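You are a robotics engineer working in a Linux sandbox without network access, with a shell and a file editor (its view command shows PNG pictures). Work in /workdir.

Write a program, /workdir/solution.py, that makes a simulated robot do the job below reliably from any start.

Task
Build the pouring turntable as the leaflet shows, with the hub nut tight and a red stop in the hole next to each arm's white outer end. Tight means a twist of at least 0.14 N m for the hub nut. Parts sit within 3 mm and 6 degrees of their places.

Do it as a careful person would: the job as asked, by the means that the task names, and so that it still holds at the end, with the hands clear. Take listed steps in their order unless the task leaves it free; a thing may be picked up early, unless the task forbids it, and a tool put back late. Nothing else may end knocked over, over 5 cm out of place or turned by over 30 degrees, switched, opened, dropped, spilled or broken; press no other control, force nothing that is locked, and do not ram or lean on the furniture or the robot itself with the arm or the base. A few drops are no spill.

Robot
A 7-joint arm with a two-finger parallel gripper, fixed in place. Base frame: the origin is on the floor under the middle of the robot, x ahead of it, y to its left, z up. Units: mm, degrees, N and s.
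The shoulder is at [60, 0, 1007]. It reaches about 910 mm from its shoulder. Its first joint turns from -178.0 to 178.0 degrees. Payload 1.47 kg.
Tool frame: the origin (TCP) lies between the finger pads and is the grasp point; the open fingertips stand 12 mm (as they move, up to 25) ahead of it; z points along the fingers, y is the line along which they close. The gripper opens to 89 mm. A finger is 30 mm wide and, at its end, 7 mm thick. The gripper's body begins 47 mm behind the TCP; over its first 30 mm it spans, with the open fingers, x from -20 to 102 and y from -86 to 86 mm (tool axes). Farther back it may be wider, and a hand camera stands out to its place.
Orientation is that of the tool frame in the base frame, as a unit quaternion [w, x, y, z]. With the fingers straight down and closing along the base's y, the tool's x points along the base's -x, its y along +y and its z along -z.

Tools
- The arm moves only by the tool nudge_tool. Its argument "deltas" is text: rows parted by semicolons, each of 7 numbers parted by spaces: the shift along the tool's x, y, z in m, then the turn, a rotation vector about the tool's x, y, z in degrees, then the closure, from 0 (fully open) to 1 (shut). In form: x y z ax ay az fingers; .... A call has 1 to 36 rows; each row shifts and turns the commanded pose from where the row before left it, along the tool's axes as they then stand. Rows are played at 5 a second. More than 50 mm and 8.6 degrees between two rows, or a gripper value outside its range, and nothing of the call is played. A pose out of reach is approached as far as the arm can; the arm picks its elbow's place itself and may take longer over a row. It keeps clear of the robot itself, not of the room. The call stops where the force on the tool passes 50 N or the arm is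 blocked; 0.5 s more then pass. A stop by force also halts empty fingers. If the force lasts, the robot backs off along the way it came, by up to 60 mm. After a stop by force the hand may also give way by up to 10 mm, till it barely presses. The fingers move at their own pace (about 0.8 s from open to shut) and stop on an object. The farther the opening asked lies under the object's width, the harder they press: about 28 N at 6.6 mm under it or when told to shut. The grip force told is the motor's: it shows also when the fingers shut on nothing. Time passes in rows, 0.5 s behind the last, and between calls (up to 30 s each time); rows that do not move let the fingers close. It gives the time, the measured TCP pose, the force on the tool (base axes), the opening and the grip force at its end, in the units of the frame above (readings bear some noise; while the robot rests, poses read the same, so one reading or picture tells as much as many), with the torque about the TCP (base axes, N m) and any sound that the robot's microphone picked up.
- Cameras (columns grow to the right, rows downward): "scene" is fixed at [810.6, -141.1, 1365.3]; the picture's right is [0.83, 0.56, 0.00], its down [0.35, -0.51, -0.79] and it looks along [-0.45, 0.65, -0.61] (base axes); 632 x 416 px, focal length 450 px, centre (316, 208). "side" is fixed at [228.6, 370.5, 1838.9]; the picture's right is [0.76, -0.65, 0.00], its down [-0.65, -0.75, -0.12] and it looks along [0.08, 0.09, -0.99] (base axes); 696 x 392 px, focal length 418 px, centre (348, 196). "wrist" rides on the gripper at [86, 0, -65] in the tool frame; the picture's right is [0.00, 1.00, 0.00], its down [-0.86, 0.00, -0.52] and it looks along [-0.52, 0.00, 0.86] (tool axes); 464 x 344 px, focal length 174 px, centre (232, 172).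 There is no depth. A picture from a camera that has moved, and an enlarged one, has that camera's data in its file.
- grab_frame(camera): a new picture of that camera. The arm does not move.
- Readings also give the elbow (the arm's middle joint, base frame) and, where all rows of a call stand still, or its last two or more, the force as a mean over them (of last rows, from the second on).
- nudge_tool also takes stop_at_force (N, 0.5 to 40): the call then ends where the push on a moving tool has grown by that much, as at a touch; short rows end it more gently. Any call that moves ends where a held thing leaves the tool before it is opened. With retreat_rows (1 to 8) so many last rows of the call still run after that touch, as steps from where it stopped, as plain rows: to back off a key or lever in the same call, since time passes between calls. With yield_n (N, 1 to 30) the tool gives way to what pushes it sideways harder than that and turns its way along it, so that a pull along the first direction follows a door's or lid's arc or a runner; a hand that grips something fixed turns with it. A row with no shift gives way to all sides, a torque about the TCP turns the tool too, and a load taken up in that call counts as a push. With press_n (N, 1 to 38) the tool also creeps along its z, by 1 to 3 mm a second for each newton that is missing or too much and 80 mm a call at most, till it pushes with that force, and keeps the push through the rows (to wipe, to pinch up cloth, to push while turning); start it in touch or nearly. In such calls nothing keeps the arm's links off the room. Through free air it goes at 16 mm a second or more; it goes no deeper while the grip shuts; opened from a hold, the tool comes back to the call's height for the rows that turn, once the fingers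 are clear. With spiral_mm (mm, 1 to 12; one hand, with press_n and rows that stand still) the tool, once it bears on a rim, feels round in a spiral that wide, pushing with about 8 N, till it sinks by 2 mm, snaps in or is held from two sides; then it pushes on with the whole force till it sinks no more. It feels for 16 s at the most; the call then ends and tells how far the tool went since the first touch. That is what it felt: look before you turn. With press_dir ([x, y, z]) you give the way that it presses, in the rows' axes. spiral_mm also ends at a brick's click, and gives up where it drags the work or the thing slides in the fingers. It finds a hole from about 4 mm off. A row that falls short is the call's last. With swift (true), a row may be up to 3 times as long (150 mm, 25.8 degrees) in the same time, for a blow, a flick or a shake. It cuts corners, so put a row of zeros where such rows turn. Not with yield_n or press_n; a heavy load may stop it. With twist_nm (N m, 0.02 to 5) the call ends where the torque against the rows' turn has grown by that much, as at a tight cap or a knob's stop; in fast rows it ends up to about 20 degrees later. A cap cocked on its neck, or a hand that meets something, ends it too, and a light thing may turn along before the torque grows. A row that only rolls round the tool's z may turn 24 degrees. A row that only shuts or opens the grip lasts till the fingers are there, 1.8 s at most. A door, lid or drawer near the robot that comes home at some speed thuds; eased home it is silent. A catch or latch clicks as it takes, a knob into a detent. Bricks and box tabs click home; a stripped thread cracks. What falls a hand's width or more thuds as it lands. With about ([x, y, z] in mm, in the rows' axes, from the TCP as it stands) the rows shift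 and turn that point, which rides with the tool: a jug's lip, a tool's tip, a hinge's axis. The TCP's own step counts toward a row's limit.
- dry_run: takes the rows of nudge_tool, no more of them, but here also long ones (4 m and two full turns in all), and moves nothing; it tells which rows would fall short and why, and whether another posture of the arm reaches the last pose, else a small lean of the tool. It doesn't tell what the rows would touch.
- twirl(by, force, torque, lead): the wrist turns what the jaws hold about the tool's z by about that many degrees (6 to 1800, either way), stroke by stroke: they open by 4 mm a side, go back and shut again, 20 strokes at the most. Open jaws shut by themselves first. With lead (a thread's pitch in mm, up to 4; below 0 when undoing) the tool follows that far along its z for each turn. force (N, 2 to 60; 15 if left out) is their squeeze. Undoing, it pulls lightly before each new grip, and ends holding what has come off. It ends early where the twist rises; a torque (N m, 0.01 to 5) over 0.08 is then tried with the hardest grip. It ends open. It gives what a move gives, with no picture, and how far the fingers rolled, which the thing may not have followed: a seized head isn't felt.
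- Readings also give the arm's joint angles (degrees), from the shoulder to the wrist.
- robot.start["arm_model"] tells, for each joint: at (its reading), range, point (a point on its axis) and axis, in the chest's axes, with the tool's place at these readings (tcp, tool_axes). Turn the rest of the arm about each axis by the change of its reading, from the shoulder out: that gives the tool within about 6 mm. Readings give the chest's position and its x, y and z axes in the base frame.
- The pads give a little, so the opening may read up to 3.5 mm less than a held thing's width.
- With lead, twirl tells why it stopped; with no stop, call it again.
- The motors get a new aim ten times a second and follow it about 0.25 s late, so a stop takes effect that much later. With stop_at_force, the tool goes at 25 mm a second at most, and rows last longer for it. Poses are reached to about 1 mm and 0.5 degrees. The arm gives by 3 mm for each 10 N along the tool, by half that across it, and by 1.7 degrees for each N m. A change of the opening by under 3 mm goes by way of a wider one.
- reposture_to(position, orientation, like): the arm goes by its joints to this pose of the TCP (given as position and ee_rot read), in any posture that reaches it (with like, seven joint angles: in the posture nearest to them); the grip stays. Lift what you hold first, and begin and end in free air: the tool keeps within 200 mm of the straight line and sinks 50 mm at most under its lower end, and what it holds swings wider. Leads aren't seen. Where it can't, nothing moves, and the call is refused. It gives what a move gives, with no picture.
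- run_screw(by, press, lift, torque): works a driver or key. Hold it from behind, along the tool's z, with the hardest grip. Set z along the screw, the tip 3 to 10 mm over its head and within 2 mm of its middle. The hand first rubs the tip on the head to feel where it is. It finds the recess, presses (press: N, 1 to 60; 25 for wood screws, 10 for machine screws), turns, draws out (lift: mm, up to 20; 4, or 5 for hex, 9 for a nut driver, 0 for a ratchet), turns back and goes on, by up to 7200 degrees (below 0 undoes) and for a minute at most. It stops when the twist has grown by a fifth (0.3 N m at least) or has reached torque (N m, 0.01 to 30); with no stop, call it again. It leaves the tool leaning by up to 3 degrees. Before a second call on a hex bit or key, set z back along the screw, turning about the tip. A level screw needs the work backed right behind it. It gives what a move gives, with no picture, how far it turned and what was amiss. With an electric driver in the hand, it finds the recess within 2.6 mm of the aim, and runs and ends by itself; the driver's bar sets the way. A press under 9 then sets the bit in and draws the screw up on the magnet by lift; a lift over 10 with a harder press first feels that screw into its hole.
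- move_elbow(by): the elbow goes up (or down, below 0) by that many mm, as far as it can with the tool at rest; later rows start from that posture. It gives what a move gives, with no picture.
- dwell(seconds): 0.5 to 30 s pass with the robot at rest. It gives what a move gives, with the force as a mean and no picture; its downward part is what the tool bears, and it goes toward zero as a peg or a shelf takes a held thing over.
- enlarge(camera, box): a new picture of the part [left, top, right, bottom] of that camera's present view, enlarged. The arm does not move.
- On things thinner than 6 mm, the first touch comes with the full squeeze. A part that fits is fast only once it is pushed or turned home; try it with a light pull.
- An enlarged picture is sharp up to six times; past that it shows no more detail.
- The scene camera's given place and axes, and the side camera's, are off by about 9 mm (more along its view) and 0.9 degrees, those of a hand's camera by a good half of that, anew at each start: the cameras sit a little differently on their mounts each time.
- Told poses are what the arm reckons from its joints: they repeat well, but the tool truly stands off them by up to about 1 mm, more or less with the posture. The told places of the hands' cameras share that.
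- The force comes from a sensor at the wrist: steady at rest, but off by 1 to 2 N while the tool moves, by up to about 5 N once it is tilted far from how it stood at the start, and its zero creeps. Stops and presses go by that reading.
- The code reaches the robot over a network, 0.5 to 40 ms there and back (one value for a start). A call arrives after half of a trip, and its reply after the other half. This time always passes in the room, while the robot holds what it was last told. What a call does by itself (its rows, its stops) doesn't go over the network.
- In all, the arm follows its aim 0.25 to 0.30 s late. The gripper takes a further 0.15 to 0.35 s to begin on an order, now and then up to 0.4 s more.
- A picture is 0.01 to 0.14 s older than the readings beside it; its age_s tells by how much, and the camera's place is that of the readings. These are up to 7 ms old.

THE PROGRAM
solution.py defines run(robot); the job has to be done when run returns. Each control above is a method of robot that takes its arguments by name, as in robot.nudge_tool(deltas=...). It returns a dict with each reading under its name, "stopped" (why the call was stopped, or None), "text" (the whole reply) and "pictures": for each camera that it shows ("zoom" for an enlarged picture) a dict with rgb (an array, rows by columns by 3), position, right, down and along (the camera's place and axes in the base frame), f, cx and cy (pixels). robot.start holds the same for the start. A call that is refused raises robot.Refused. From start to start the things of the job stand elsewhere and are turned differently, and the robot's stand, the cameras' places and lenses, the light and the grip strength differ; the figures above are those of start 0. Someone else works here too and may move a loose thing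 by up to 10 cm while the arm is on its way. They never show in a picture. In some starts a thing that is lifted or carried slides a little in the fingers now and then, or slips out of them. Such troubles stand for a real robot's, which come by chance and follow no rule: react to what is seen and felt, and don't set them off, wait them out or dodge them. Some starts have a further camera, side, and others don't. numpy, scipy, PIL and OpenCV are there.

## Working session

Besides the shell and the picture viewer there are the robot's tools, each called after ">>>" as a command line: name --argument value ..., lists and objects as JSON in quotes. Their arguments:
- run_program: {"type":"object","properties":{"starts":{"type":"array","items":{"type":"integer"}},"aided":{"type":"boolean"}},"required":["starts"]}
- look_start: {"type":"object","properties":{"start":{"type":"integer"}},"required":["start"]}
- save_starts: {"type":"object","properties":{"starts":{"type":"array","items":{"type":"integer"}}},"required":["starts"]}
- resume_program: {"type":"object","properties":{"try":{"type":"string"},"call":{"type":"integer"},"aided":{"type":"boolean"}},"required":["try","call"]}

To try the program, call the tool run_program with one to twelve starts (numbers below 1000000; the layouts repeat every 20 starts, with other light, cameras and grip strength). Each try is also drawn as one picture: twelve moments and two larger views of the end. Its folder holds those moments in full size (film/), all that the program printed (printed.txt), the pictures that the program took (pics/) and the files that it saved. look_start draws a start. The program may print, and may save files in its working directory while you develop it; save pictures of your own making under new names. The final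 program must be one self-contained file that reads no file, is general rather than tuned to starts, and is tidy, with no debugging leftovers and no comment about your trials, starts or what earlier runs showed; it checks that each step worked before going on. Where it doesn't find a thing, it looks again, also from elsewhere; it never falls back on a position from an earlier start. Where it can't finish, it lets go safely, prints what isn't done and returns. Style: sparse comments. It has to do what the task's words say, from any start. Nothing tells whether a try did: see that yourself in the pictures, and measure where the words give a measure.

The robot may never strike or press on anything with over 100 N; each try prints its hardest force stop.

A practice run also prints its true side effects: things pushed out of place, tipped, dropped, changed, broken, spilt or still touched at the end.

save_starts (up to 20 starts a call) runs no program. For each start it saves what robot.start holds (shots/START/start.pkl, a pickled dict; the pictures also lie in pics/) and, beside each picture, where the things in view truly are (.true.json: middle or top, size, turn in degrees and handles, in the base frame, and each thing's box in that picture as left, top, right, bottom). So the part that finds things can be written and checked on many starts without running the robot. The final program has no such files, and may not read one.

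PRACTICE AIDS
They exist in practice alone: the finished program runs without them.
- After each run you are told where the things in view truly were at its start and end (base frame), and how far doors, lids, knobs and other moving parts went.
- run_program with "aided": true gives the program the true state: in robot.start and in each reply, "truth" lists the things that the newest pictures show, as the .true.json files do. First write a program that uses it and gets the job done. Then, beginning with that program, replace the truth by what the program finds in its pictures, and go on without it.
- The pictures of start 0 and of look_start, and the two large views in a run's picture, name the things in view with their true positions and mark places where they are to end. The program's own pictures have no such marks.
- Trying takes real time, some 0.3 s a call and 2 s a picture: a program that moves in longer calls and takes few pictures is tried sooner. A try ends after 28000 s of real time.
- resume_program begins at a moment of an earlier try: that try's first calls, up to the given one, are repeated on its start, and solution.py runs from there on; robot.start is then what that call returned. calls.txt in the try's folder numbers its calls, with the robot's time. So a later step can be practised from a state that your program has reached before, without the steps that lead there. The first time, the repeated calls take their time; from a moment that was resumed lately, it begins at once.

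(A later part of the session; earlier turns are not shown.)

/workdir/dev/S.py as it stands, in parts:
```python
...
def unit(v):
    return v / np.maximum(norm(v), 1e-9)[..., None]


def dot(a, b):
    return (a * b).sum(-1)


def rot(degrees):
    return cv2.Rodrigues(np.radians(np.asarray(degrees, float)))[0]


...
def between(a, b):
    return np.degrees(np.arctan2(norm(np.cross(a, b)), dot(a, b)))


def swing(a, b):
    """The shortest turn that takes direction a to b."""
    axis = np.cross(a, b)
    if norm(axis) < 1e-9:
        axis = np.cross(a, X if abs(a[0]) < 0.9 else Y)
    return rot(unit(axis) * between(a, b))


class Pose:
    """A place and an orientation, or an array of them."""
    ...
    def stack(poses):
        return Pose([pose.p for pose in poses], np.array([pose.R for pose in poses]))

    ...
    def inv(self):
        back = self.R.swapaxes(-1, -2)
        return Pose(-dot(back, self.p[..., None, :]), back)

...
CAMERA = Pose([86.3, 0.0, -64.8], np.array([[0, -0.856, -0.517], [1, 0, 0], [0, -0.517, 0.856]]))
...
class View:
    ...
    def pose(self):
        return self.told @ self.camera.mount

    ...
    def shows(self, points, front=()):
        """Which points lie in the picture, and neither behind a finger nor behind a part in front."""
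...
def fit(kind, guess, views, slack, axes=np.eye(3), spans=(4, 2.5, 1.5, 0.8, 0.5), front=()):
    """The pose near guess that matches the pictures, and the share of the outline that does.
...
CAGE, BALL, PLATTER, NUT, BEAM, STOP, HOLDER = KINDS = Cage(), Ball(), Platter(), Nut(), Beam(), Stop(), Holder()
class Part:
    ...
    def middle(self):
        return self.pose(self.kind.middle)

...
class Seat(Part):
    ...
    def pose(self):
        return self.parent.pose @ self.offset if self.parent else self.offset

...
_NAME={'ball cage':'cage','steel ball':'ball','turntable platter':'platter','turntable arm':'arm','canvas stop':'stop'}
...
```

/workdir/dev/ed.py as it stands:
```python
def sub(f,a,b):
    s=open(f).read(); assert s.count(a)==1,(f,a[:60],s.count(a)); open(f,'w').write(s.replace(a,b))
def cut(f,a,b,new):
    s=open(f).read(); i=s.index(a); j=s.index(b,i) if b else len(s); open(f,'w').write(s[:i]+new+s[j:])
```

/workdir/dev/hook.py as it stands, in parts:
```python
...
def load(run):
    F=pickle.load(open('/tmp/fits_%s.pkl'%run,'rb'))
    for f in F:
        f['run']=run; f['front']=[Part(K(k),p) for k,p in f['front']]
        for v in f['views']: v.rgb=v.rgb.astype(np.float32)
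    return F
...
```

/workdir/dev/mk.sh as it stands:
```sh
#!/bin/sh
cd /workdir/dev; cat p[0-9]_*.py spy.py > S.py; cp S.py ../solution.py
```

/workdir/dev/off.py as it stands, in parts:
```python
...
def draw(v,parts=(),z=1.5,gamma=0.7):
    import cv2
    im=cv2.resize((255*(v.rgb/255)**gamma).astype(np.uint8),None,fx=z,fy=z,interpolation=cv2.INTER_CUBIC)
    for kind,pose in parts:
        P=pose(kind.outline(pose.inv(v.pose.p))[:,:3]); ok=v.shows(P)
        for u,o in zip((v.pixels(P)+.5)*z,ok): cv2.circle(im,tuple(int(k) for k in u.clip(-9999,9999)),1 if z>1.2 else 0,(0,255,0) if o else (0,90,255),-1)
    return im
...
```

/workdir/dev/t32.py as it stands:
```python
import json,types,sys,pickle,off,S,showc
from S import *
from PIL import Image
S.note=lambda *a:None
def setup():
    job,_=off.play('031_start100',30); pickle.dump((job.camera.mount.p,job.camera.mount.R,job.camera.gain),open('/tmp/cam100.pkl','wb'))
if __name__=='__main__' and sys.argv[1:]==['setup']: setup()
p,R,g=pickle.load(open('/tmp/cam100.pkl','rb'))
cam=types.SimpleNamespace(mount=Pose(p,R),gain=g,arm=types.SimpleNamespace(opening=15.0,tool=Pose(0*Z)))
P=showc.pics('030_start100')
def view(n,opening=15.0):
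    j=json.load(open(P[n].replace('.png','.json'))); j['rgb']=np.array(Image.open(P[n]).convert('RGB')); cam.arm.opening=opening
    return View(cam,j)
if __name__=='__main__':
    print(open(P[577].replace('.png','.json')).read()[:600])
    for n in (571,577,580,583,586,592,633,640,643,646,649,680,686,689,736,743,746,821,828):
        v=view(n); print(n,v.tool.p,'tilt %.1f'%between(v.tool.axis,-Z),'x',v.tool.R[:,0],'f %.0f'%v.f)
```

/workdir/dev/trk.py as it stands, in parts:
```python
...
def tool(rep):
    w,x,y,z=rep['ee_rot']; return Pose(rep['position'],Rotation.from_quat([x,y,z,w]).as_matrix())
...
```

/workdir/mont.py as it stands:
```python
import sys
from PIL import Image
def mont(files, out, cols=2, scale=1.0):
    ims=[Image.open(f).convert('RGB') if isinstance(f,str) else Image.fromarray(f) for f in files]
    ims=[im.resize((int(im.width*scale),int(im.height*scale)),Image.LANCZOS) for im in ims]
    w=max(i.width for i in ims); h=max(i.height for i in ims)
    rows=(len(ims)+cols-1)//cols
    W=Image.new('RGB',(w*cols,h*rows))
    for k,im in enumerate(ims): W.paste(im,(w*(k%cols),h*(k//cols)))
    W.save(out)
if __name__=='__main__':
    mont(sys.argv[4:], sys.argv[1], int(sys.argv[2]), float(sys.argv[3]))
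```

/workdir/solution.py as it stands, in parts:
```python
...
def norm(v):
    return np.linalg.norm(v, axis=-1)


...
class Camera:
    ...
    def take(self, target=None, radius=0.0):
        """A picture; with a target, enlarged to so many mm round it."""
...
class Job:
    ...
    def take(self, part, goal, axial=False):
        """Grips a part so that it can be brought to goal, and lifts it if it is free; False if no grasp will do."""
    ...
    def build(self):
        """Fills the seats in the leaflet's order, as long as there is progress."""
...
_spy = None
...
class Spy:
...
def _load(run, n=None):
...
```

View /tmp/m.png

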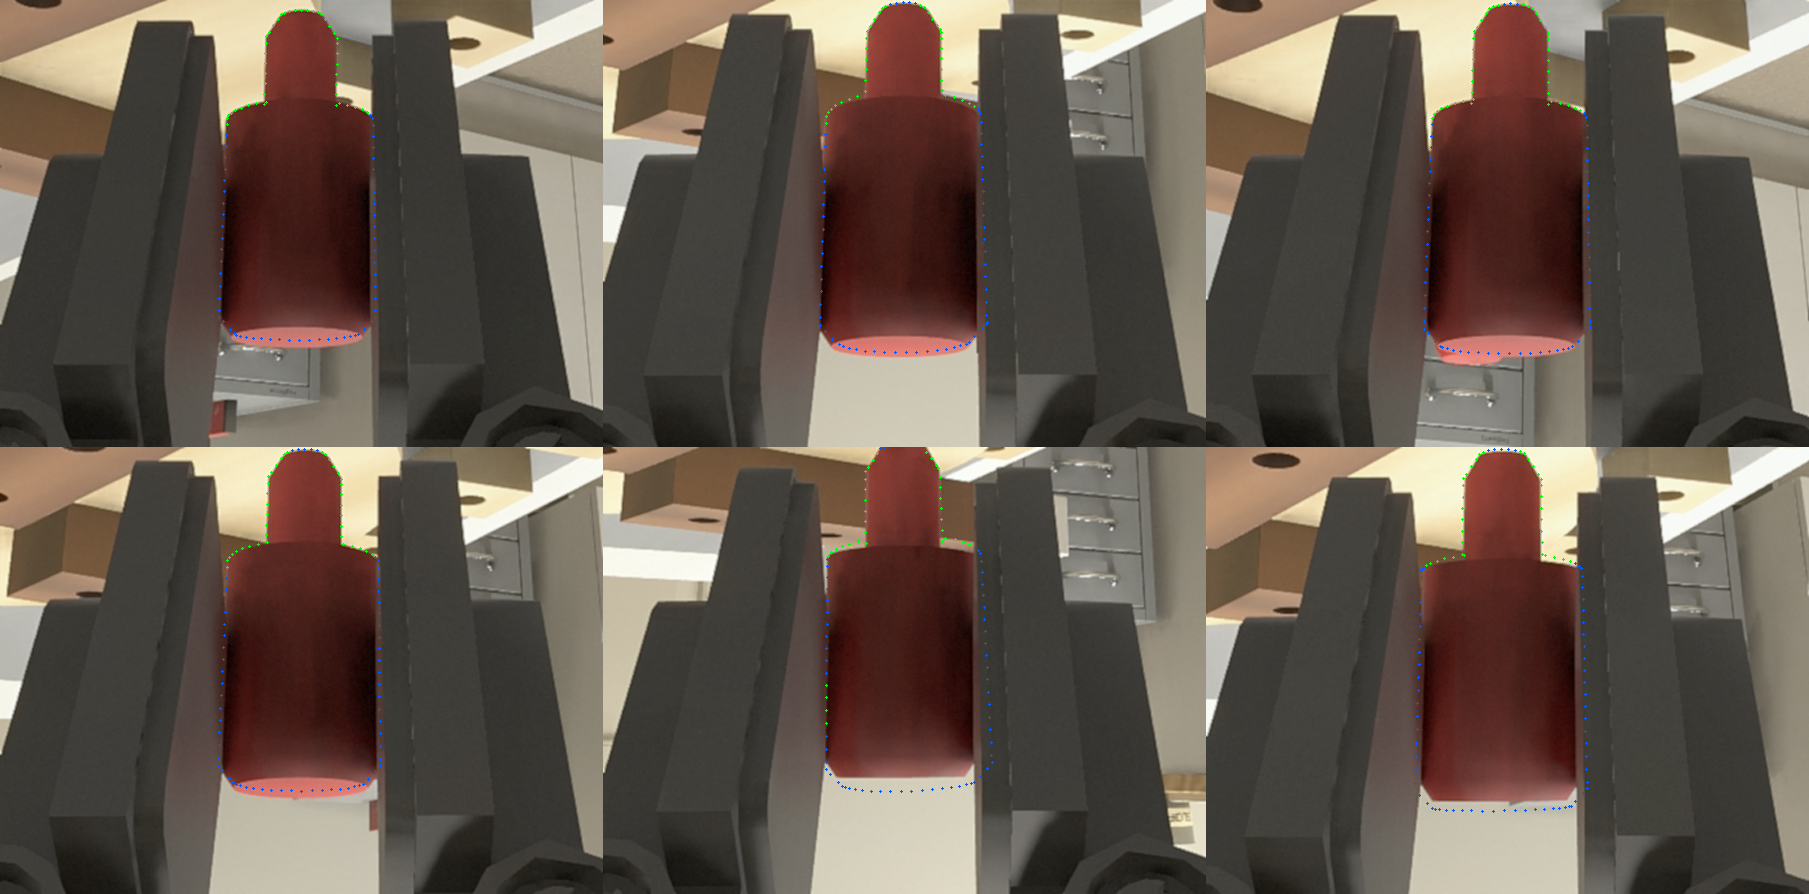

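```bash
cd /workdir/dev; cat > probe.py <<'E'
import numpy as np
from scipy.spatial.transform import Rotation
def run(robot):
    r=robot.start
    def show(r,tag):
        w,x,y,z=r['ee_rot']; R=Rotation.from_quat([x,y,z,w]).as_matrix(); p=np.array(r['position'])
        T=robot.enlarge(camera='wrist',box=[152,120,312,240])['truth']
        T=robot.grab_frame(camera='scene')['truth']
        st=min((t for t in T if t['name']=='canvas stop'),key=lambda t:np.linalg.norm(p-t['centre']))
        a=min((t for t in T if t['name']=='turntable arm'),key=lambda t:np.linalg.norm(np.subtract(st['centre'],t['centre'])))
        hole=np.array(a['centre'])+40*np.array([np.cos(np.radians(a['yaw'])),np.sin(np.radians(a['yaw'])),0])
        print(tag,p,r['contact_force'],r['opening'],'stop-hole',(st['centre']-hole).round(1),'tilt',st['tilt'],'in tool',((st['centre']-p)@R).round(1),'arm',a['yaw'],a['tilt'])
        return R
    R=show(r,'start')
    for k in range(7):
        d=R.T@np.array([0,0,-2.0])/1000
        r=robot.nudge_tool(deltas='%f %f %f 0 0 0 1;0 0 0 0 0 0 1'%tuple(d)); show(r,k)
E
cp probe.py ../solution.py
cat > hook3.py <<'E'
"""Saves the in-hand events of logged runs. hook3.py RUN.."""
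import sys,os,pickle,importlib,numpy as np
class End(Exception): pass
class Robot:
    Refused=RuntimeError
    def __getattr__(s,n):
        def f(**kw): raise End(n)
        return f
os.makedirs('inhand',exist_ok=True)
for run in sys.argv[1:]:
    if os.path.exists('inhand/%s.pkl'%run): continue
    S=importlib.import_module('S'+{'031':'030'}.get(run[:3],run[:3])); out=[]
    if not hasattr(S,'_ih'): S._ih=S.Job.in_hand
    def ih(job):
        kind,grasp=job.held.kind,job.grasp; take=job.camera.take; got=[]
        job.camera.take=lambda *a:(got.append(take(*a)),got[-1])[1]
        try: return S._ih(job)
        finally:
            del job.camera.take
            if got:
                v=got[0]; P=lambda p:(p.p,p.R)
                out.append(dict(run=run,kind=kind.name,prior=P(grasp),post=P(job.grasp),first=grasp is getattr(job,'_g0',None),truth=S._spy.truth,mount=P(job.camera.mount),gain=job.camera.gain,
                  view=dict(rgb=v.rgb.astype(np.uint8),told=P(v.told),f=v.f,centre=v.centre,opening=v.opening,reading=P(v.reading),number=v.number)))
    if not hasattr(S,'_tk'): S._tk=S.Job.take
    def tk(job,*a,**k):
        r=S._tk(job,*a,**k); job._g0=job.grasp; return r
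    S.Job.in_hand=ih; S.Job.take=tk
    start,past=S._load(run); S._spy=S.Spy(Robot(),log='/dev/null',past=past,start=start)
    try: S.Job(S._spy).build()
    except Exception as e: print(run,repr(e)[:80])
    print(run,len(out),len(S._spy.calls),len(past),flush=True); pickle.dump(out,open('inhand/%s.pkl'%run,'wb'))
E
R=$(ls ../runs | grep -E '^0(27|28|29|31)_'); A=$(echo "$R" | awk 'NR%2'); B=$(echo "$R" | awk 'NR%2==0')
export OMP_NUM_THREADS=1 OPENBLAS_NUM_THREADS=1; nohup python hook3.py $A > /tmp/hA.txt 2>&1 &
nohup python hook3.py $B > /tmp/hB.txt 2>&1 &
echo started
```

```text
started
```

>>> resume_program --try "030_start100" --call 588 --aided true

```text
start 100: the program ran to its end; ended at 1089 s after 23 calls; force stops 0; side effects: sp stop3 is still touched; picture: runs/032_start100/film.png
truly, at the start (base frame, mm): ball cage middle [662.0, 341.0, 749.0], turned 61.0 degrees; steel ball middle [580.0, 197.0, 750.0], turned -174.0 degrees; steel ball middle [493.0, 412.0, 750.0], turned 31.0 degrees; steel ball middle [499.0, 282.0, 750.0], turned 57.0 degrees; steel ball middle [411.0, 280.0, 750.0], turned 170.0 degrees; steel ball middle [554.0, 513.0, 750.0], turned -17.0 degrees; steel ball middle [365.0, 342.0, 750.0], turned 60.0 degrees; turntable platter middle [233.0, 778.0, 756.0], turned -45.0 degrees; turntable arm middle [-34.0, 724.0, 748.0], turned 145.0 degrees; canvas stop middle [179.0, 465.0, 747.0], turned -103.0 degrees; turntable arm middle [94.0, 677.0, 748.0], turned 45.0 degrees; canvas stop middle [262.0, 511.0, 758.0], turned 12.0 degrees; turntable arm middle [113.0, 602.0, 748.0], turned -127.0 degrees; canvas stop middle [281.0, 443.0, 760.0], turned -45.0 degrees; turntable arm middle [176.0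, 595.0, 748.0], turned 45.0 degrees; canvas stop middle [357.0, 434.0, 749.0], turned 135.0 degrees
truly, at the end (base frame, mm): ball cage middle [388.0, 557.0, 769.0], turned 100.0 degrees; steel ball middle [452.0, 534.0, 770.0], turned 109.0 degrees; steel ball middle [400.0, 490.0, 770.0], turned 114.0 degrees; steel ball middle [336.0, 513.0, 770.0], turned 9.0 degrees; steel ball middle [440.0, 601.0, 770.0], turned -136.0 degrees; steel ball middle [376.0, 624.0, 770.0], turned -128.0 degrees; steel ball middle [323.0, 580.0, 770.0], turned -170.0 degrees; turntable platter middle [388.0, 557.0, 795.0], turned -59.0 degrees; turntable arm middle [317.0, 514.0, 795.0], turned -148.0 degrees; canvas stop middle [325.0, 664.0, 807.0], turned -5.0 degrees; turntable arm middle [431.0, 485.0, 798.0], turned -59.0 degrees; canvas stop middle [494.0, 620.0, 807.0], turned 41.0 degrees; turntable arm middle [459.0, 599.0, 795.0], turned 30.0 degrees; canvas stop middle [283.0, 493.0, 807.0], turned -2.0 degrees; turntable arm middle [346.0, 629.0, 795.0], turned 120.0 degrees; canvas stop middle [456.0, 449.0, 811.0], turned -53.0 degrees
start [476.2 443.  843.9] [1.0, 0.5, -0.8] 15.6 stop-hole [ 4.4 -1.7 29. ] tilt 1 in tool [-7.7  0.2 28.2] arm -59.0 0
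0 [475.8 442.9 841.6] [1.2, 0.5, -1.0] 15.6 stop-hole [ 4.4 -1.7 27. ] tilt 1 in tool [-7.5 -0.1 27.7] arm -59.0 0
1 [475.9 443.1 839.6] [1.0, 0.6, -0.7] 15.6 stop-hole [ 4.4 -1.7 25. ] tilt 1 in tool [-7.6  0.2 27.8] arm -59.0 0
2 [476.  443.2 837.8] [1.2, 0.6, -0.8] 15.6 stop-hole [ 4.4 -0.7 23. ] tilt 1 in tool [-7.5  0.3 28. ] arm -59.0 2
3 [476.1 443.1 835.8] [1.0, 0.6, -0.9] 15.6 stop-hole [ 4.4 -0.7 20. ] tilt 1 in tool [-7.6  0.2 28. ] arm -59.0 6
4 [476.2 443.2 834.4] [1.1, 0.6, 0.3] 15.6 stop-hole [ 4.4 -0.7 18. ] tilt 1 in tool [-7.3  0.3 28.6] arm -59.0 8
5 [476.  442.9 832.4] [1.0, 0.6, 0.9] 15.6 stop-hole [ 4.4 -0.7 16. ] tilt 1 in tool [-7.7 -0.  27.7] arm -59.0 11
6 [476.3 442.9 830.7] [1.1, 0.5, 1.2] 15.6 stop-hole [ 4.4 -1.7 13. ] tilt 1 in tool [-7.5  1.  27.9] arm -59.0 15
```

```bash
cd /workdir/dev; cp clean030.py ../solution.py; cat /tmp/hA.txt /tmp/hB.txt; pgrep -af hook3 | cut -c1-80; ls inhand | wc -l
```

```text
027_start47 Trouble('there is no progress')
027_start47 12 409 410
027_start62 18 379 379
027_start64 20 380 380
027_start66 17 438 438
027_start68 18 382 382
027_start70 18 393 393
028_start47 17 449 449
028_start71 17 411 411
028_start73 18 405 405
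028_start76 18 400 400
028_start78 22 437 437
028_start80 17 430 430
029_start81 17 376 376
029_start83 17 433 433
029_start85 17 387 387
029_start88 17 376 376
029_start90 18 380 380
029_start92 18 374 374
031_start100 18 521 521
031_start95 18 429 429
027_start61 17 368 368
027_start63 17 404 404
027_start65 17 397 397
027_start67 Trouble('there is no progress')
027_start67 14 420 421
027_start69 18 452 452
027_start74 19 399 399
028_start67 20 452 452
028_start72 17 388 388
028_start75 18 430 430
028_start77 17 514 514
028_start79 17 382 382
028_start87 20 425 425
029_start82 17 383 383
029_start84 20 444 444
029_start86 18 427 427
029_start89 17 459 459
029_start91 19 417 417
029_start93 18 424 424
031_start94 19 390 390
031_start96 17 442 442
40
```

```bash
cd /workdir/dev; cat > t34.py <<'E'
import glob,pickle,types,sys,S
from S import *
S.note=lambda *a:None
KIND={k.name:k for k in KINDS}
def events(kind):
    for f in sorted(glob.glob('inhand/*.pkl')):
        for e in pickle.load(open(f,'rb')):
            if e['kind']!=kind: continue
            e=types.SimpleNamespace(**e); d=e.view
            v=View.__new__(View); v.camera=types.SimpleNamespace(mount=Pose(*e.mount),gain=e.gain); v.rgb=d['rgb'].astype(np.float32); v.told=Pose(*d['told']); v.tool=v.told@CAMERA.inv
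            v.f,v.centre,v.opening,v.reading,v.number=d['f'],d['centre'],d['opening'],Pose(*d['reading']),d['number']
            e.v,e.prior,e.post,e.K=v,Pose(*e.prior),Pose(*e.post),KIND[kind]
            e.c={'stop':17,'platter':15,'cage':8}.get(kind,e.K.middle[2])*Z
            T=[t for t in e.truth if S._NAME.get(t['name'])==kind]
            if not T: continue
            e.t=min(T,key=lambda t:norm((v.tool@e.prior.inv)(e.c)-t['centre']))
            if norm((v.tool@e.prior.inv)(e.c)-e.t['centre'])<15: yield e
def err(e,pose):
    d=pose(e.c)-e.t['centre']; s=unit(pose(e.c)-e.v.pose.p)
    return dot(d,s),dot(d,e.v.tool.R[:,1]),dot(d,np.cross(s,e.v.tool.R[:,1])),between(pose.axis,Z)-e.t['tilt']
def raw(e,slack=(4,.4,4,1,8,1)):
    if e.K is BALL: slack=(4,.4,4,.01,.01,.01)
    return max((fit(e.K,e.v.tool@e.prior.inv,[e.v],slack,e.v.tool.R,sp) for sp in((2,1,.5,.3),(8,5,3,2,1,.5,.3))),key=lambda f:f[1])
def report(tag,E,R,extra=''):
    R=np.array(R); tilt=np.array([between(e.prior.axis,-Z) for e in E])
    for lo,hi in((0,12),(12,25),(25,180)):
        s=(tilt>=lo)&(tilt<hi)
        if s.any(): print('%-10s %3d-%3d n%3d'%(tag,lo,hi,s.sum()),' '.join('%s %5.2f±%.2f(%.1f)'%(n,R[s,k].mean(),R[s,k].std(),abs(R[s,k]).max()) for k,n in enumerate(('sight','y','up','tilt','share')[:R.shape[1]])))
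if __name__=='__main__':
    E=list(events('stop')); print(E[0].t)
    report('prior',E,[err(e,e.v.tool@e.prior.inv) for e in E])
    report('post',E,[err(e,e.v.tool@e.post.inv) for e in E])
    F=[raw(e) for e in E]; report('raw',E,[(*err(e,f[0]),f[1]) for e,f in zip(E,F)])
    hb=S.hand_boxes
    def hb2(o):
        b=hb(o); b[2,0,1]=o/2; return b
    S.hand_boxes=hb2
    F=[raw(e) for e in E]; report('open',E,[(*err(e,f[0]),f[1]) for e,f in zip(E,F)])
E
./mk.sh; cp clean030.py ../solution.py; time python t34.py
```

```text
{'name': 'canvas stop', 'centre': [456.0, 608.0, 833.0], 'size': [16.0, 16.0, 34.0], 'yaw': 5.0, 'tilt': 0, 'foot_top_z': [816.0, 850.0]}
prior        0- 12 n129 sight -0.55±1.24(4.1) y  0.12±0.93(2.0) up  0.53±0.83(2.6) tilt -0.15±0.48(1.0)
prior       12- 25 n 16 sight -0.79±0.94(1.9) y  0.02±0.93(1.8) up  0.67±0.86(2.0) tilt -0.23±0.57(1.7)
prior       25-180 n 15 sight -0.17±1.04(2.2) y  0.00±0.60(1.2) up  0.96±0.77(2.1) tilt -1.30±2.85(9.8)
post         0- 12 n129 sight -0.36±1.23(4.0) y  0.10±0.94(2.0) up  0.79±0.59(2.4) tilt  0.20±0.39(1.2)
post        12- 25 n 16 sight  0.13±1.75(4.6) y  0.04±0.94(1.9) up  0.45±0.75(1.6) tilt  0.38±0.38(1.0)
post        25-180 n 15 sight -0.01±0.96(1.8) y  0.03±0.61(1.2) up  0.78±0.57(1.8) tilt  1.70±2.74(10.2)
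raw          0- 12 n129 sight -0.10±1.02(3.1) y  0.10±0.94(2.0) up  0.80±0.59(2.4) tilt  0.20±0.39(1.2) share  0.82±0.08(1.0)
raw         12- 25 n 16 sight  0.54±1.78(4.6) y  0.04±0.94(1.9) up  0.46±0.75(1.6) tilt  0.38±0.38(1.0) share  0.74±0.05(0.8)
raw         25-180 n 15 sight  0.54±1.15(2.0) y  0.02±0.61(1.2) up  0.81±0.59(1.9) tilt  1.70±2.74(10.2) share  0.74±0.12(1.0)
open         0- 12 n129 sight -0.25±0.88(2.7) y  0.10±0.94(2.0) up  0.82±0.59(2.4) tilt  0.16±0.37(0.9) share  0.80±0.07(0.9)
open        12- 25 n 16 sight  1.09±1.74(4.6) y  0.04±0.95(2.0) up  0.44±0.77(1.7) tilt  0.51±0.46(1.2) share  0.64±0.06(0.8)
open        25-180 n 15 sight  0.74±1.17(3.0) y -0.03±0.56(1.2) up  0.90±0.66(1.9) tilt  0.76±0.93(3.8) share  0.84±0.12(1.0)
real	0m9.977s
user	0m9.817s
sys	0m0.232s
```

```bash
cd /workdir/dev; cat > t35.py <<'E'
from t32 import *
import off
hb=S.hand_boxes
def hb2(o):
    b=hb(o); b[2,0,1]=o/2; return b
near=Pose([431,485,762.7+27],rot(-59*Z))
for variant in (hb,hb2):
  S.hand_boxes=variant
  a=np.array([-np.sin(np.radians(30)),0,-np.cos(np.radians(30))]); R=swing(Z,a); g=Pose(np.array([-10,0,23.5])-R@STOP.middle,R)
  for n in (577,580,583,586,686,689,828):
    v=view(n,15.6)
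    if n in(686,828): g=Pose(np.array([-10,0,23.5])-R@STOP.middle,R)
    pose,sh=max((fit(STOP,v.tool@g,[v],(4,.4,4,1,8,1),v.tool.R,sp) for sp in((2,1,.5,.3),(8,5,3,2,1,.5,.3))),key=lambda f:f[1])
    shift=pose(STOP.middle)-(v.tool@g)(STOP.middle); s=unit(pose(STOP.middle)-v.pose.p)
    if norm(shift)<4.5: pose+=-.4*dot(shift,s)*s
    g=v.tool.inv@pose; w=view(n+1,15.6); out=[]
    for zs in (.3,1,3):
        arm,sa=max((fit(BEAM,near+d,[w],(1.5,1.5,zs,.02,.02,3),front=[Part(STOP,pose)]) for d in (0*X,3*X,-3*X)),key=lambda f:f[1]); out.append('%s %.2f'%(arm(np.array([40,0,14])),sa))
    print(n,'sh%.2f pitch %.1f'%(sh,between(g.axis,-Z)),'centre',g(17*Z),'tip',g.p,'hole',*out)
print(w.pose.p)
E
python t35.py
```

```text
577 sh0.75 pitch 34.1 centre [-11.9  -0.3  32.4] tip [-2.4 -0.3 46.5] hole [451.1 451.  803.6] 0.97 [451.1 451.  803.6] 0.97 [451.1 451.  803.6] 0.97
580 sh0.70 pitch 28.6 centre [-10.7  -0.3  31.2] tip [-2.5 -0.4 46.2] hole [451.1 451.  803.6] 0.97 [451.1 451.  803.6] 0.97 [451.1 451.  803.6] 0.97
583 sh0.81 pitch 32.6 centre [-10.3  -0.2  30.6] tip [-1.2 -0.3 44.9] hole [450.9 450.9 803.4] 0.96 [450.8 450.9 803.4] 0.96 [450.8 450.9 803.4] 0.96
586 sh0.72 pitch 32.0 centre [-10.7  -0.3  31.3] tip [-1.7 -0.3 45.7] hole [451.1 451.  803.5] 0.96 [451.  451.  803.4] 0.96 [451.1 451.  803.5] 0.96
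686 sh0.67 pitch 33.0 centre [-11.   -0.2  31.9] tip [-1.8 -0.1 46.1] hole [448.9 450.9 803.4] 0.96 [448.8 450.9 803.4] 0.96 [448.8 450.9 803.4] 0.96
689 sh0.67 pitch 31.5 centre [-10.8  -0.3  31.8] tip [-1.9 -0.2 46.3] hole [449.  450.7 803.3] 0.96 [448.9 450.8 803.3] 0.96 [448.9 450.8 803.3] 0.96
828 sh0.48 pitch 17.9 centre [-7.7 -0.  30.2] tip [-2.5 -0.1 46.4] hole [448.1 450.1 803.6] 0.95 [448.2 450.  803.7] 0.96 [448.1 450.1 803.6] 0.95
577 sh0.85 pitch 30.7 centre [-7.8  0.  27.6] tip [ 0.9 -0.1 42.2] hole [451.1 451.  803.6] 0.97 [451.1 451.  803.6] 0.97 [451.1 451.  803.6] 0.97
580 sh0.82 pitch 29.7 centre [-7.8 -0.1 27.8] tip [ 0.6 -0.2 42.6] hole [451.1 451.  803.6] 0.97 [451.1 451.  803.6] 0.97 [451.1 451.  803.6] 0.97
583 sh0.80 pitch 30.8 centre [-7.8 -0.  27.6] tip [ 1.  -0.1 42.2] hole [450.9 450.9 803.4] 0.96 [450.8 450.9 803.4] 0.96 [450.8 450.9 803.4] 0.96
586 sh0.87 pitch 29.6 centre [-7.6 -0.  27.5] tip [ 0.8 -0.2 42.3] hole [451.1 451.  803.5] 0.96 [451.  451.  803.4] 0.96 [451.1 451.  803.5] 0.96
686 sh0.81 pitch 30.1 centre [-7.5  0.  27.7] tip [ 1.   0.  42.4] hole [448.9 450.9 803.4] 0.96 [448.8 450.9 803.4] 0.96 [448.8 450.9 803.4] 0.96
689 sh0.79 pitch 28.9 centre [-7.2 -0.  27.5] tip [ 1.  -0.  42.4] hole [449.  450.7 803.3] 0.96 [448.9 450.8 803.3] 0.96 [448.9 450.8 803.3] 0.96
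828 sh0.78 pitch 30.2 centre [-7.6  0.  27.8] tip [ 1.   0.1 42.5] hole [448.1 450.1 803.6] 0.95 [448.2 450.  803.7] 0.96 [448.1 450.1 803.6] 0.95
[573.9 421.  872.7]
```

```bash
cd /workdir/dev; cat > t36.py <<'E'
from t34 import *
import t32
from mont import mont
def overlay(v,dist=200):
    h,w=v.rgb.shape[:2]; y,x=np.mgrid[0:h:2,0:w:2]; d=unit(np.stack([(x-v.centre[0])/v.f,(y-v.centre[1])/v.f,0*x+1.],-1)).reshape(-1,3)
    im=(255*(v.rgb/255)**.55).astype(np.uint8).copy(); hb=S.hand_boxes
    def hb2(o):
        b=hb(o); b[2,0,1]=o/2; return b
    for f,c in((hb,(0,90,255)),(hb2,(0,255,0))):
        S.hand_boxes=f; m=cv2.resize(v.shows(v.pose(d*dist)).reshape(x.shape).astype(np.uint8),(w,h),interpolation=0)
        cv2.drawContours(im,cv2.findContours(m,cv2.RETR_LIST,1)[0],-1,c,1)
    S.hand_boxes=hb; return cv2.resize(im,(464,344))
ims=[overlay(t32.view(592,23)),overlay(t32.view(3,89)),overlay(t32.view(577,15.6))]
for k in('hub nut','arm','cage','platter','ball','stop'):
    e=list(events(k))[3]; ims.append(overlay(e.v))
mont(ims,'/tmp/m.png',3)
E
python t36.py
```

```text
Traceback (most recent call last):
  File "/workdir/dev/t36.py", line 15, in <module>
    e=list(events(k))[3]; ims.append(overlay(e.v))
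      ~~~~~~~~~~~~~~~^^^
IndexError: list index out of range
```

View /tmp/m.png

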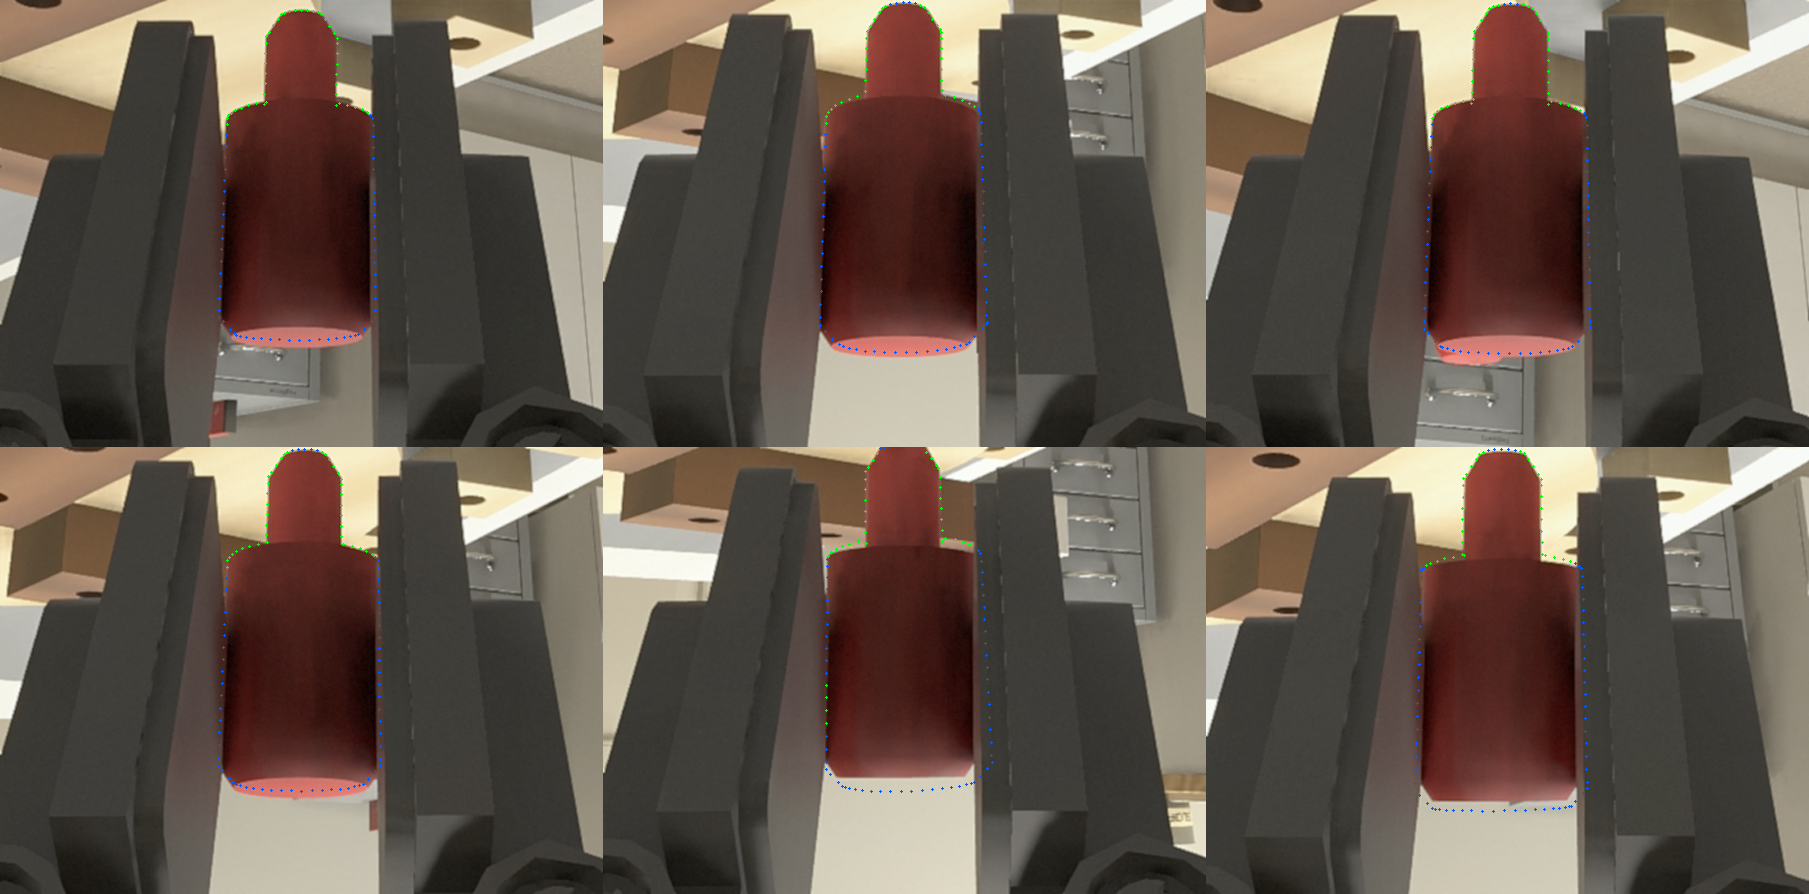

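```bash
cd /workdir/dev; sed -i "s/S._NAME.get(t\['name'\])==kind/S._NAME.get(t['name'],t['name'])==kind/" t34.py; python t36.py && echo ok
```

```text
Traceback (most recent call last):
  File "/workdir/dev/t36.py", line 15, in <module>
    e=list(events(k))[3]; ims.append(overlay(e.v))
      ~~~~~~~~~~~~~~~^^^
IndexError: list index out of range
```

```bash
cd /workdir/dev; python - <<'E'
from t34 import *
for k in('hub nut','arm','cage','platter','ball','stop'): print(k,len(list(events(k))))
E=pickle.load(open('inhand/029_start81.pkl','rb'))
for e in E:
    if e['kind'] in('hub nut','cage'): print(e['kind'],[t['name'] for t in e['truth']])
E
```

```text
hub nut 0
arm 163
cage 44
platter 59
ball 242
stop 160
cage ['ball cage', 'steel ball', 'steel ball', 'steel ball', 'steel ball', 'steel ball', 'steel ball', 'turntable platter', 'turntable arm', 'canvas stop', 'turntable arm', 'canvas stop', 'turntable arm', 'canvas stop', 'turntable arm', 'canvas stop']
hub nut ['ball cage', 'steel ball', 'steel ball', 'steel ball', 'steel ball', 'steel ball', 'steel ball', 'turntable platter', 'turntable arm', 'canvas stop', 'turntable arm', 'canvas stop', 'turntable arm', 'canvas stop', 'turntable arm', 'canvas stop']
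```

```bash
cd /workdir/dev; python - <<'E'
from ed import *
sub('t34.py',"            if not T: continue\n","            if kind=='hub nut': T=[dict(centre=(v.tool@e.prior.inv)(e.c),tilt=0)]\n            if not T: continue\n")
E
python t36.py && echo ok
```

```text
ok
```

View /tmp/m.png

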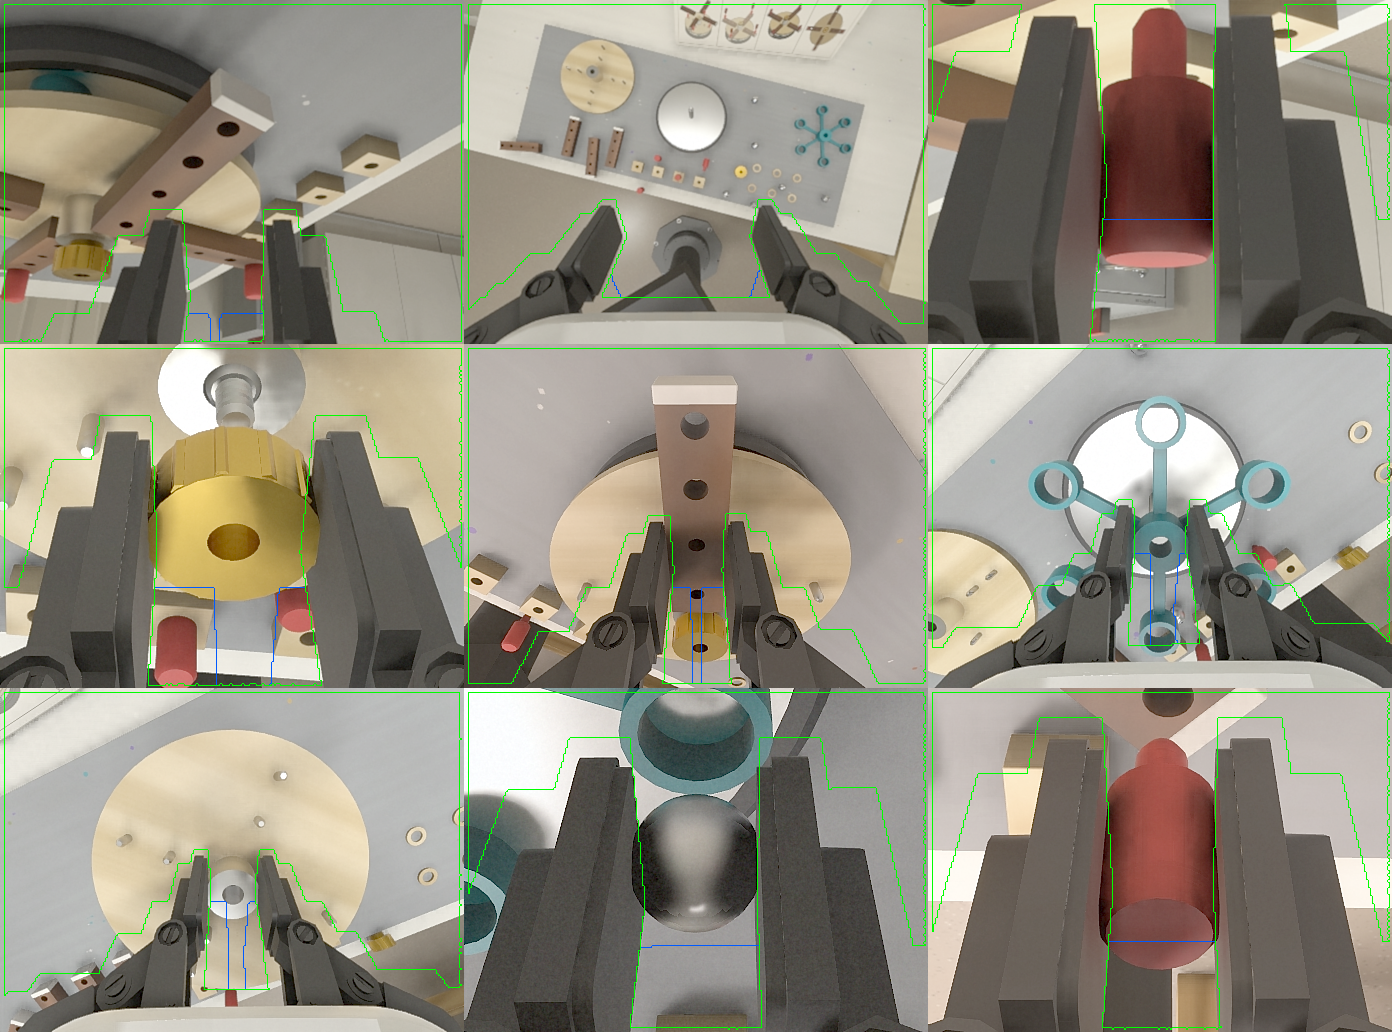

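```bash
cd /workdir/dev; cat > t37.py <<'E'
from t34 import *
import off
from mont import mont
hb=S.hand_boxes
def hb2(o):
    b=hb(o); b[2,0,1]=o/2; return b
for k in('hub nut','arm','cage','platter','ball'):
    E=list(events(k))[:80]; print(k)
    for tag,f in(('old',hb),('new',hb2)):
        S.hand_boxes=f; F=[raw(e) for e in E]; report(tag,E,[(*err(e,f[0]),f[1]) for e,f in zip(E,F)]); print('     least share %.2f'%min(f[1] for f in F))
E=list(events('stop')); ims=[]
for e in E:
    p,sh=raw(e); r=err(e,p)
    if abs(r[0])>2.3 or sh<0.6:
        print(e.run,e.v.number,'pitch %.0f'%between(e.prior.axis,-Z),e.prior.inv(STOP.middle),np.array(r),'prior %.1f'%err(e,e.v.tool@e.prior.inv)[0],'%.2f'%sh); ims.append(cv2.resize(off.draw(e.v,[(STOP,p)],z=1.3),(464,344)))
mont(ims[:9],'/tmp/m.png',3)
E
python t37.py
```

```text
hub nut
old          0- 12 n 40 sight  1.16±0.63(2.6) y -0.01±0.05(0.1) up  0.10±0.41(1.0) tilt  0.51±0.22(1.2) share  0.89±0.03(0.9)
     least share 0.83
new          0- 12 n 40 sight  1.16±0.64(2.7) y -0.02±0.05(0.1) up  0.10±0.41(1.0) tilt  0.51±0.22(1.2) share  0.89±0.03(0.9)
     least share 0.82
arm
old          0- 12 n 79 sight -0.68±0.80(2.8) y -0.05±0.93(2.2) up  0.71±0.73(2.3) tilt -0.19±0.42(1.0) share  0.96±0.03(1.0)
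old         12- 25 n  1 sight -0.91±0.00(0.9) y  0.34±0.00(0.3) up  0.03±0.00(0.0) tilt -0.57±0.00(0.6) share  0.93±0.00(0.9)
     least share 0.86
new          0- 12 n 79 sight -0.70±0.80(2.9) y -0.05±0.92(2.2) up  0.72±0.73(2.3) tilt -0.17±0.41(0.9) share  0.95±0.03(1.0)
new         12- 25 n  1 sight -0.91±0.00(0.9) y  0.34±0.00(0.3) up  0.03±0.00(0.0) tilt -0.54±0.00(0.5) share  0.93±0.00(0.9)
     least share 0.87
cage
old          0- 12 n 28 sight -0.48±0.75(2.1) y -0.01±1.02(2.1) up  0.83±0.55(2.0) tilt  0.19±0.30(0.7) share  0.85±0.05(0.9)
old         12- 25 n  8 sight -0.33±0.70(1.8) y  0.66±0.54(1.9) up  1.01±0.56(1.9) tilt  0.21±0.30(0.5) share  0.81±0.05(0.9)
old         25-180 n  8 sight -1.09±0.26(1.5) y  0.30±0.43(0.9) up  0.06±0.46(0.8) tilt  0.18±0.33(0.6) share  0.80±0.03(0.9)
     least share 0.75
new          0- 12 n 28 sight -0.49±0.75(2.1) y -0.01±1.02(2.1) up  0.83±0.55(2.0) tilt  0.19±0.31(0.7) share  0.85±0.05(0.9)
new         12- 25 n  8 sight -0.36±0.70(1.8) y  0.67±0.53(1.9) up  1.01±0.57(1.9) tilt  0.20±0.29(0.5) share  0.82±0.05(0.9)
new         25-180 n  8 sight -1.10±0.28(1.6) y  0.30±0.43(0.9) up  0.05±0.46(0.8) tilt  0.17±0.32(0.6) share  0.80±0.03(0.9)
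     least share 0.74
platter
old          0- 12 n 12 sight -0.70±0.71(2.2) y -0.22±0.70(1.3) up  1.16±0.61(2.3) tilt  0.12±0.33(0.5) share  0.89±0.03(0.9)
old         12- 25 n 26 sight -0.47±0.78(2.1) y -0.11±0.99(2.1) up  0.98±1.01(3.0) tilt  0.15±0.28(0.6) share  0.84±0.14(1.0)
old         25-180 n 21 sight -0.60±0.57(1.5) y  0.33±0.83(1.5) up  0.74±0.91(2.2) tilt  0.06±0.30(0.5) share  0.87±0.04(0.9)
     least share 0.50
new          0- 12 n 12 sight -0.73±0.70(2.2) y -0.23±0.69(1.3) up  1.17±0.62(2.3) tilt  0.16±0.36(0.6) share  0.89±0.03(0.9)
new         12- 25 n 26 sight -0.48±0.78(2.2) y -0.11±0.99(2.1) up  0.99±1.00(3.0) tilt  0.14±0.28(0.6) share  0.82±0.15(1.0)
new         25-180 n 21 sight -0.60±0.57(1.5) y  0.34±0.83(1.5) up  0.73±0.92(2.2) tilt  0.06±0.30(0.5) share  0.87±0.04(0.9)
     least share 0.46
ball
old          0- 12 n 80 sight  0.30±0.78(2.4) y  0.19±1.02(2.2) up  0.67±0.49(1.9) tilt -5.26±25.30(178.6) share  0.83±0.12(0.9)
     least share 0.48
new          0- 12 n 80 sight  0.18±0.76(2.4) y  0.18±1.02(2.2) up  0.68±0.48(1.9) tilt -5.26±25.30(178.6) share  0.88±0.06(1.0)
     least share 0.65
027_start66 392 pitch 20 [-9.7  0.  18.1] [ 2.8 -2.   0.3  1.2] prior 1.4 0.56
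028_start72 376 pitch 20 [10.3  0.  19.6] [ 4.6 -0.2  0.4  0.9] prior 0.6 0.67
028_start75 400 pitch 10 [10.2  0.  18. ] [2.7 0.9 2.4 0. ] prior 1.7 0.50
028_start80 319 pitch 20 [-9.7  0.  18.1] [ 2.   0.1 -1.7  0.9] prior -0.5 0.58
028_start80 419 pitch 40 [-10.6   0.   22.7] [ 2.5 -0.8  1.2  0.7] prior 1.5 0.85
029_start85 317 pitch 20 [-9.7 -0.  18.1] [ 1.3 -0.3  1.   1.1] prior -1.8 0.59
029_start86 355 pitch 20 [-4.7  0.  19.6] [-1.4  1.2 -0.4  0. ] prior -1.7 0.59
029_start86 416 pitch 0 [ 0.   0.  19.5] [-2.3  0.5  0.5  0.3] prior 0.2 0.83
029_start92 362 pitch 20 [10.3  0.  19.6] [3.1 1.7 1.4 0.6] prior -1.6 0.67
031_start100 350 pitch 30 [-9.5  0.  18.1] [ 3.  -1.2  0.2  3.8] prior -2.2 0.47
031_start94 334 pitch 20 [ 0.3  0.  21.1] [ 3.1 -0.9 -0.1  0.4] prior -1.0 0.78
```

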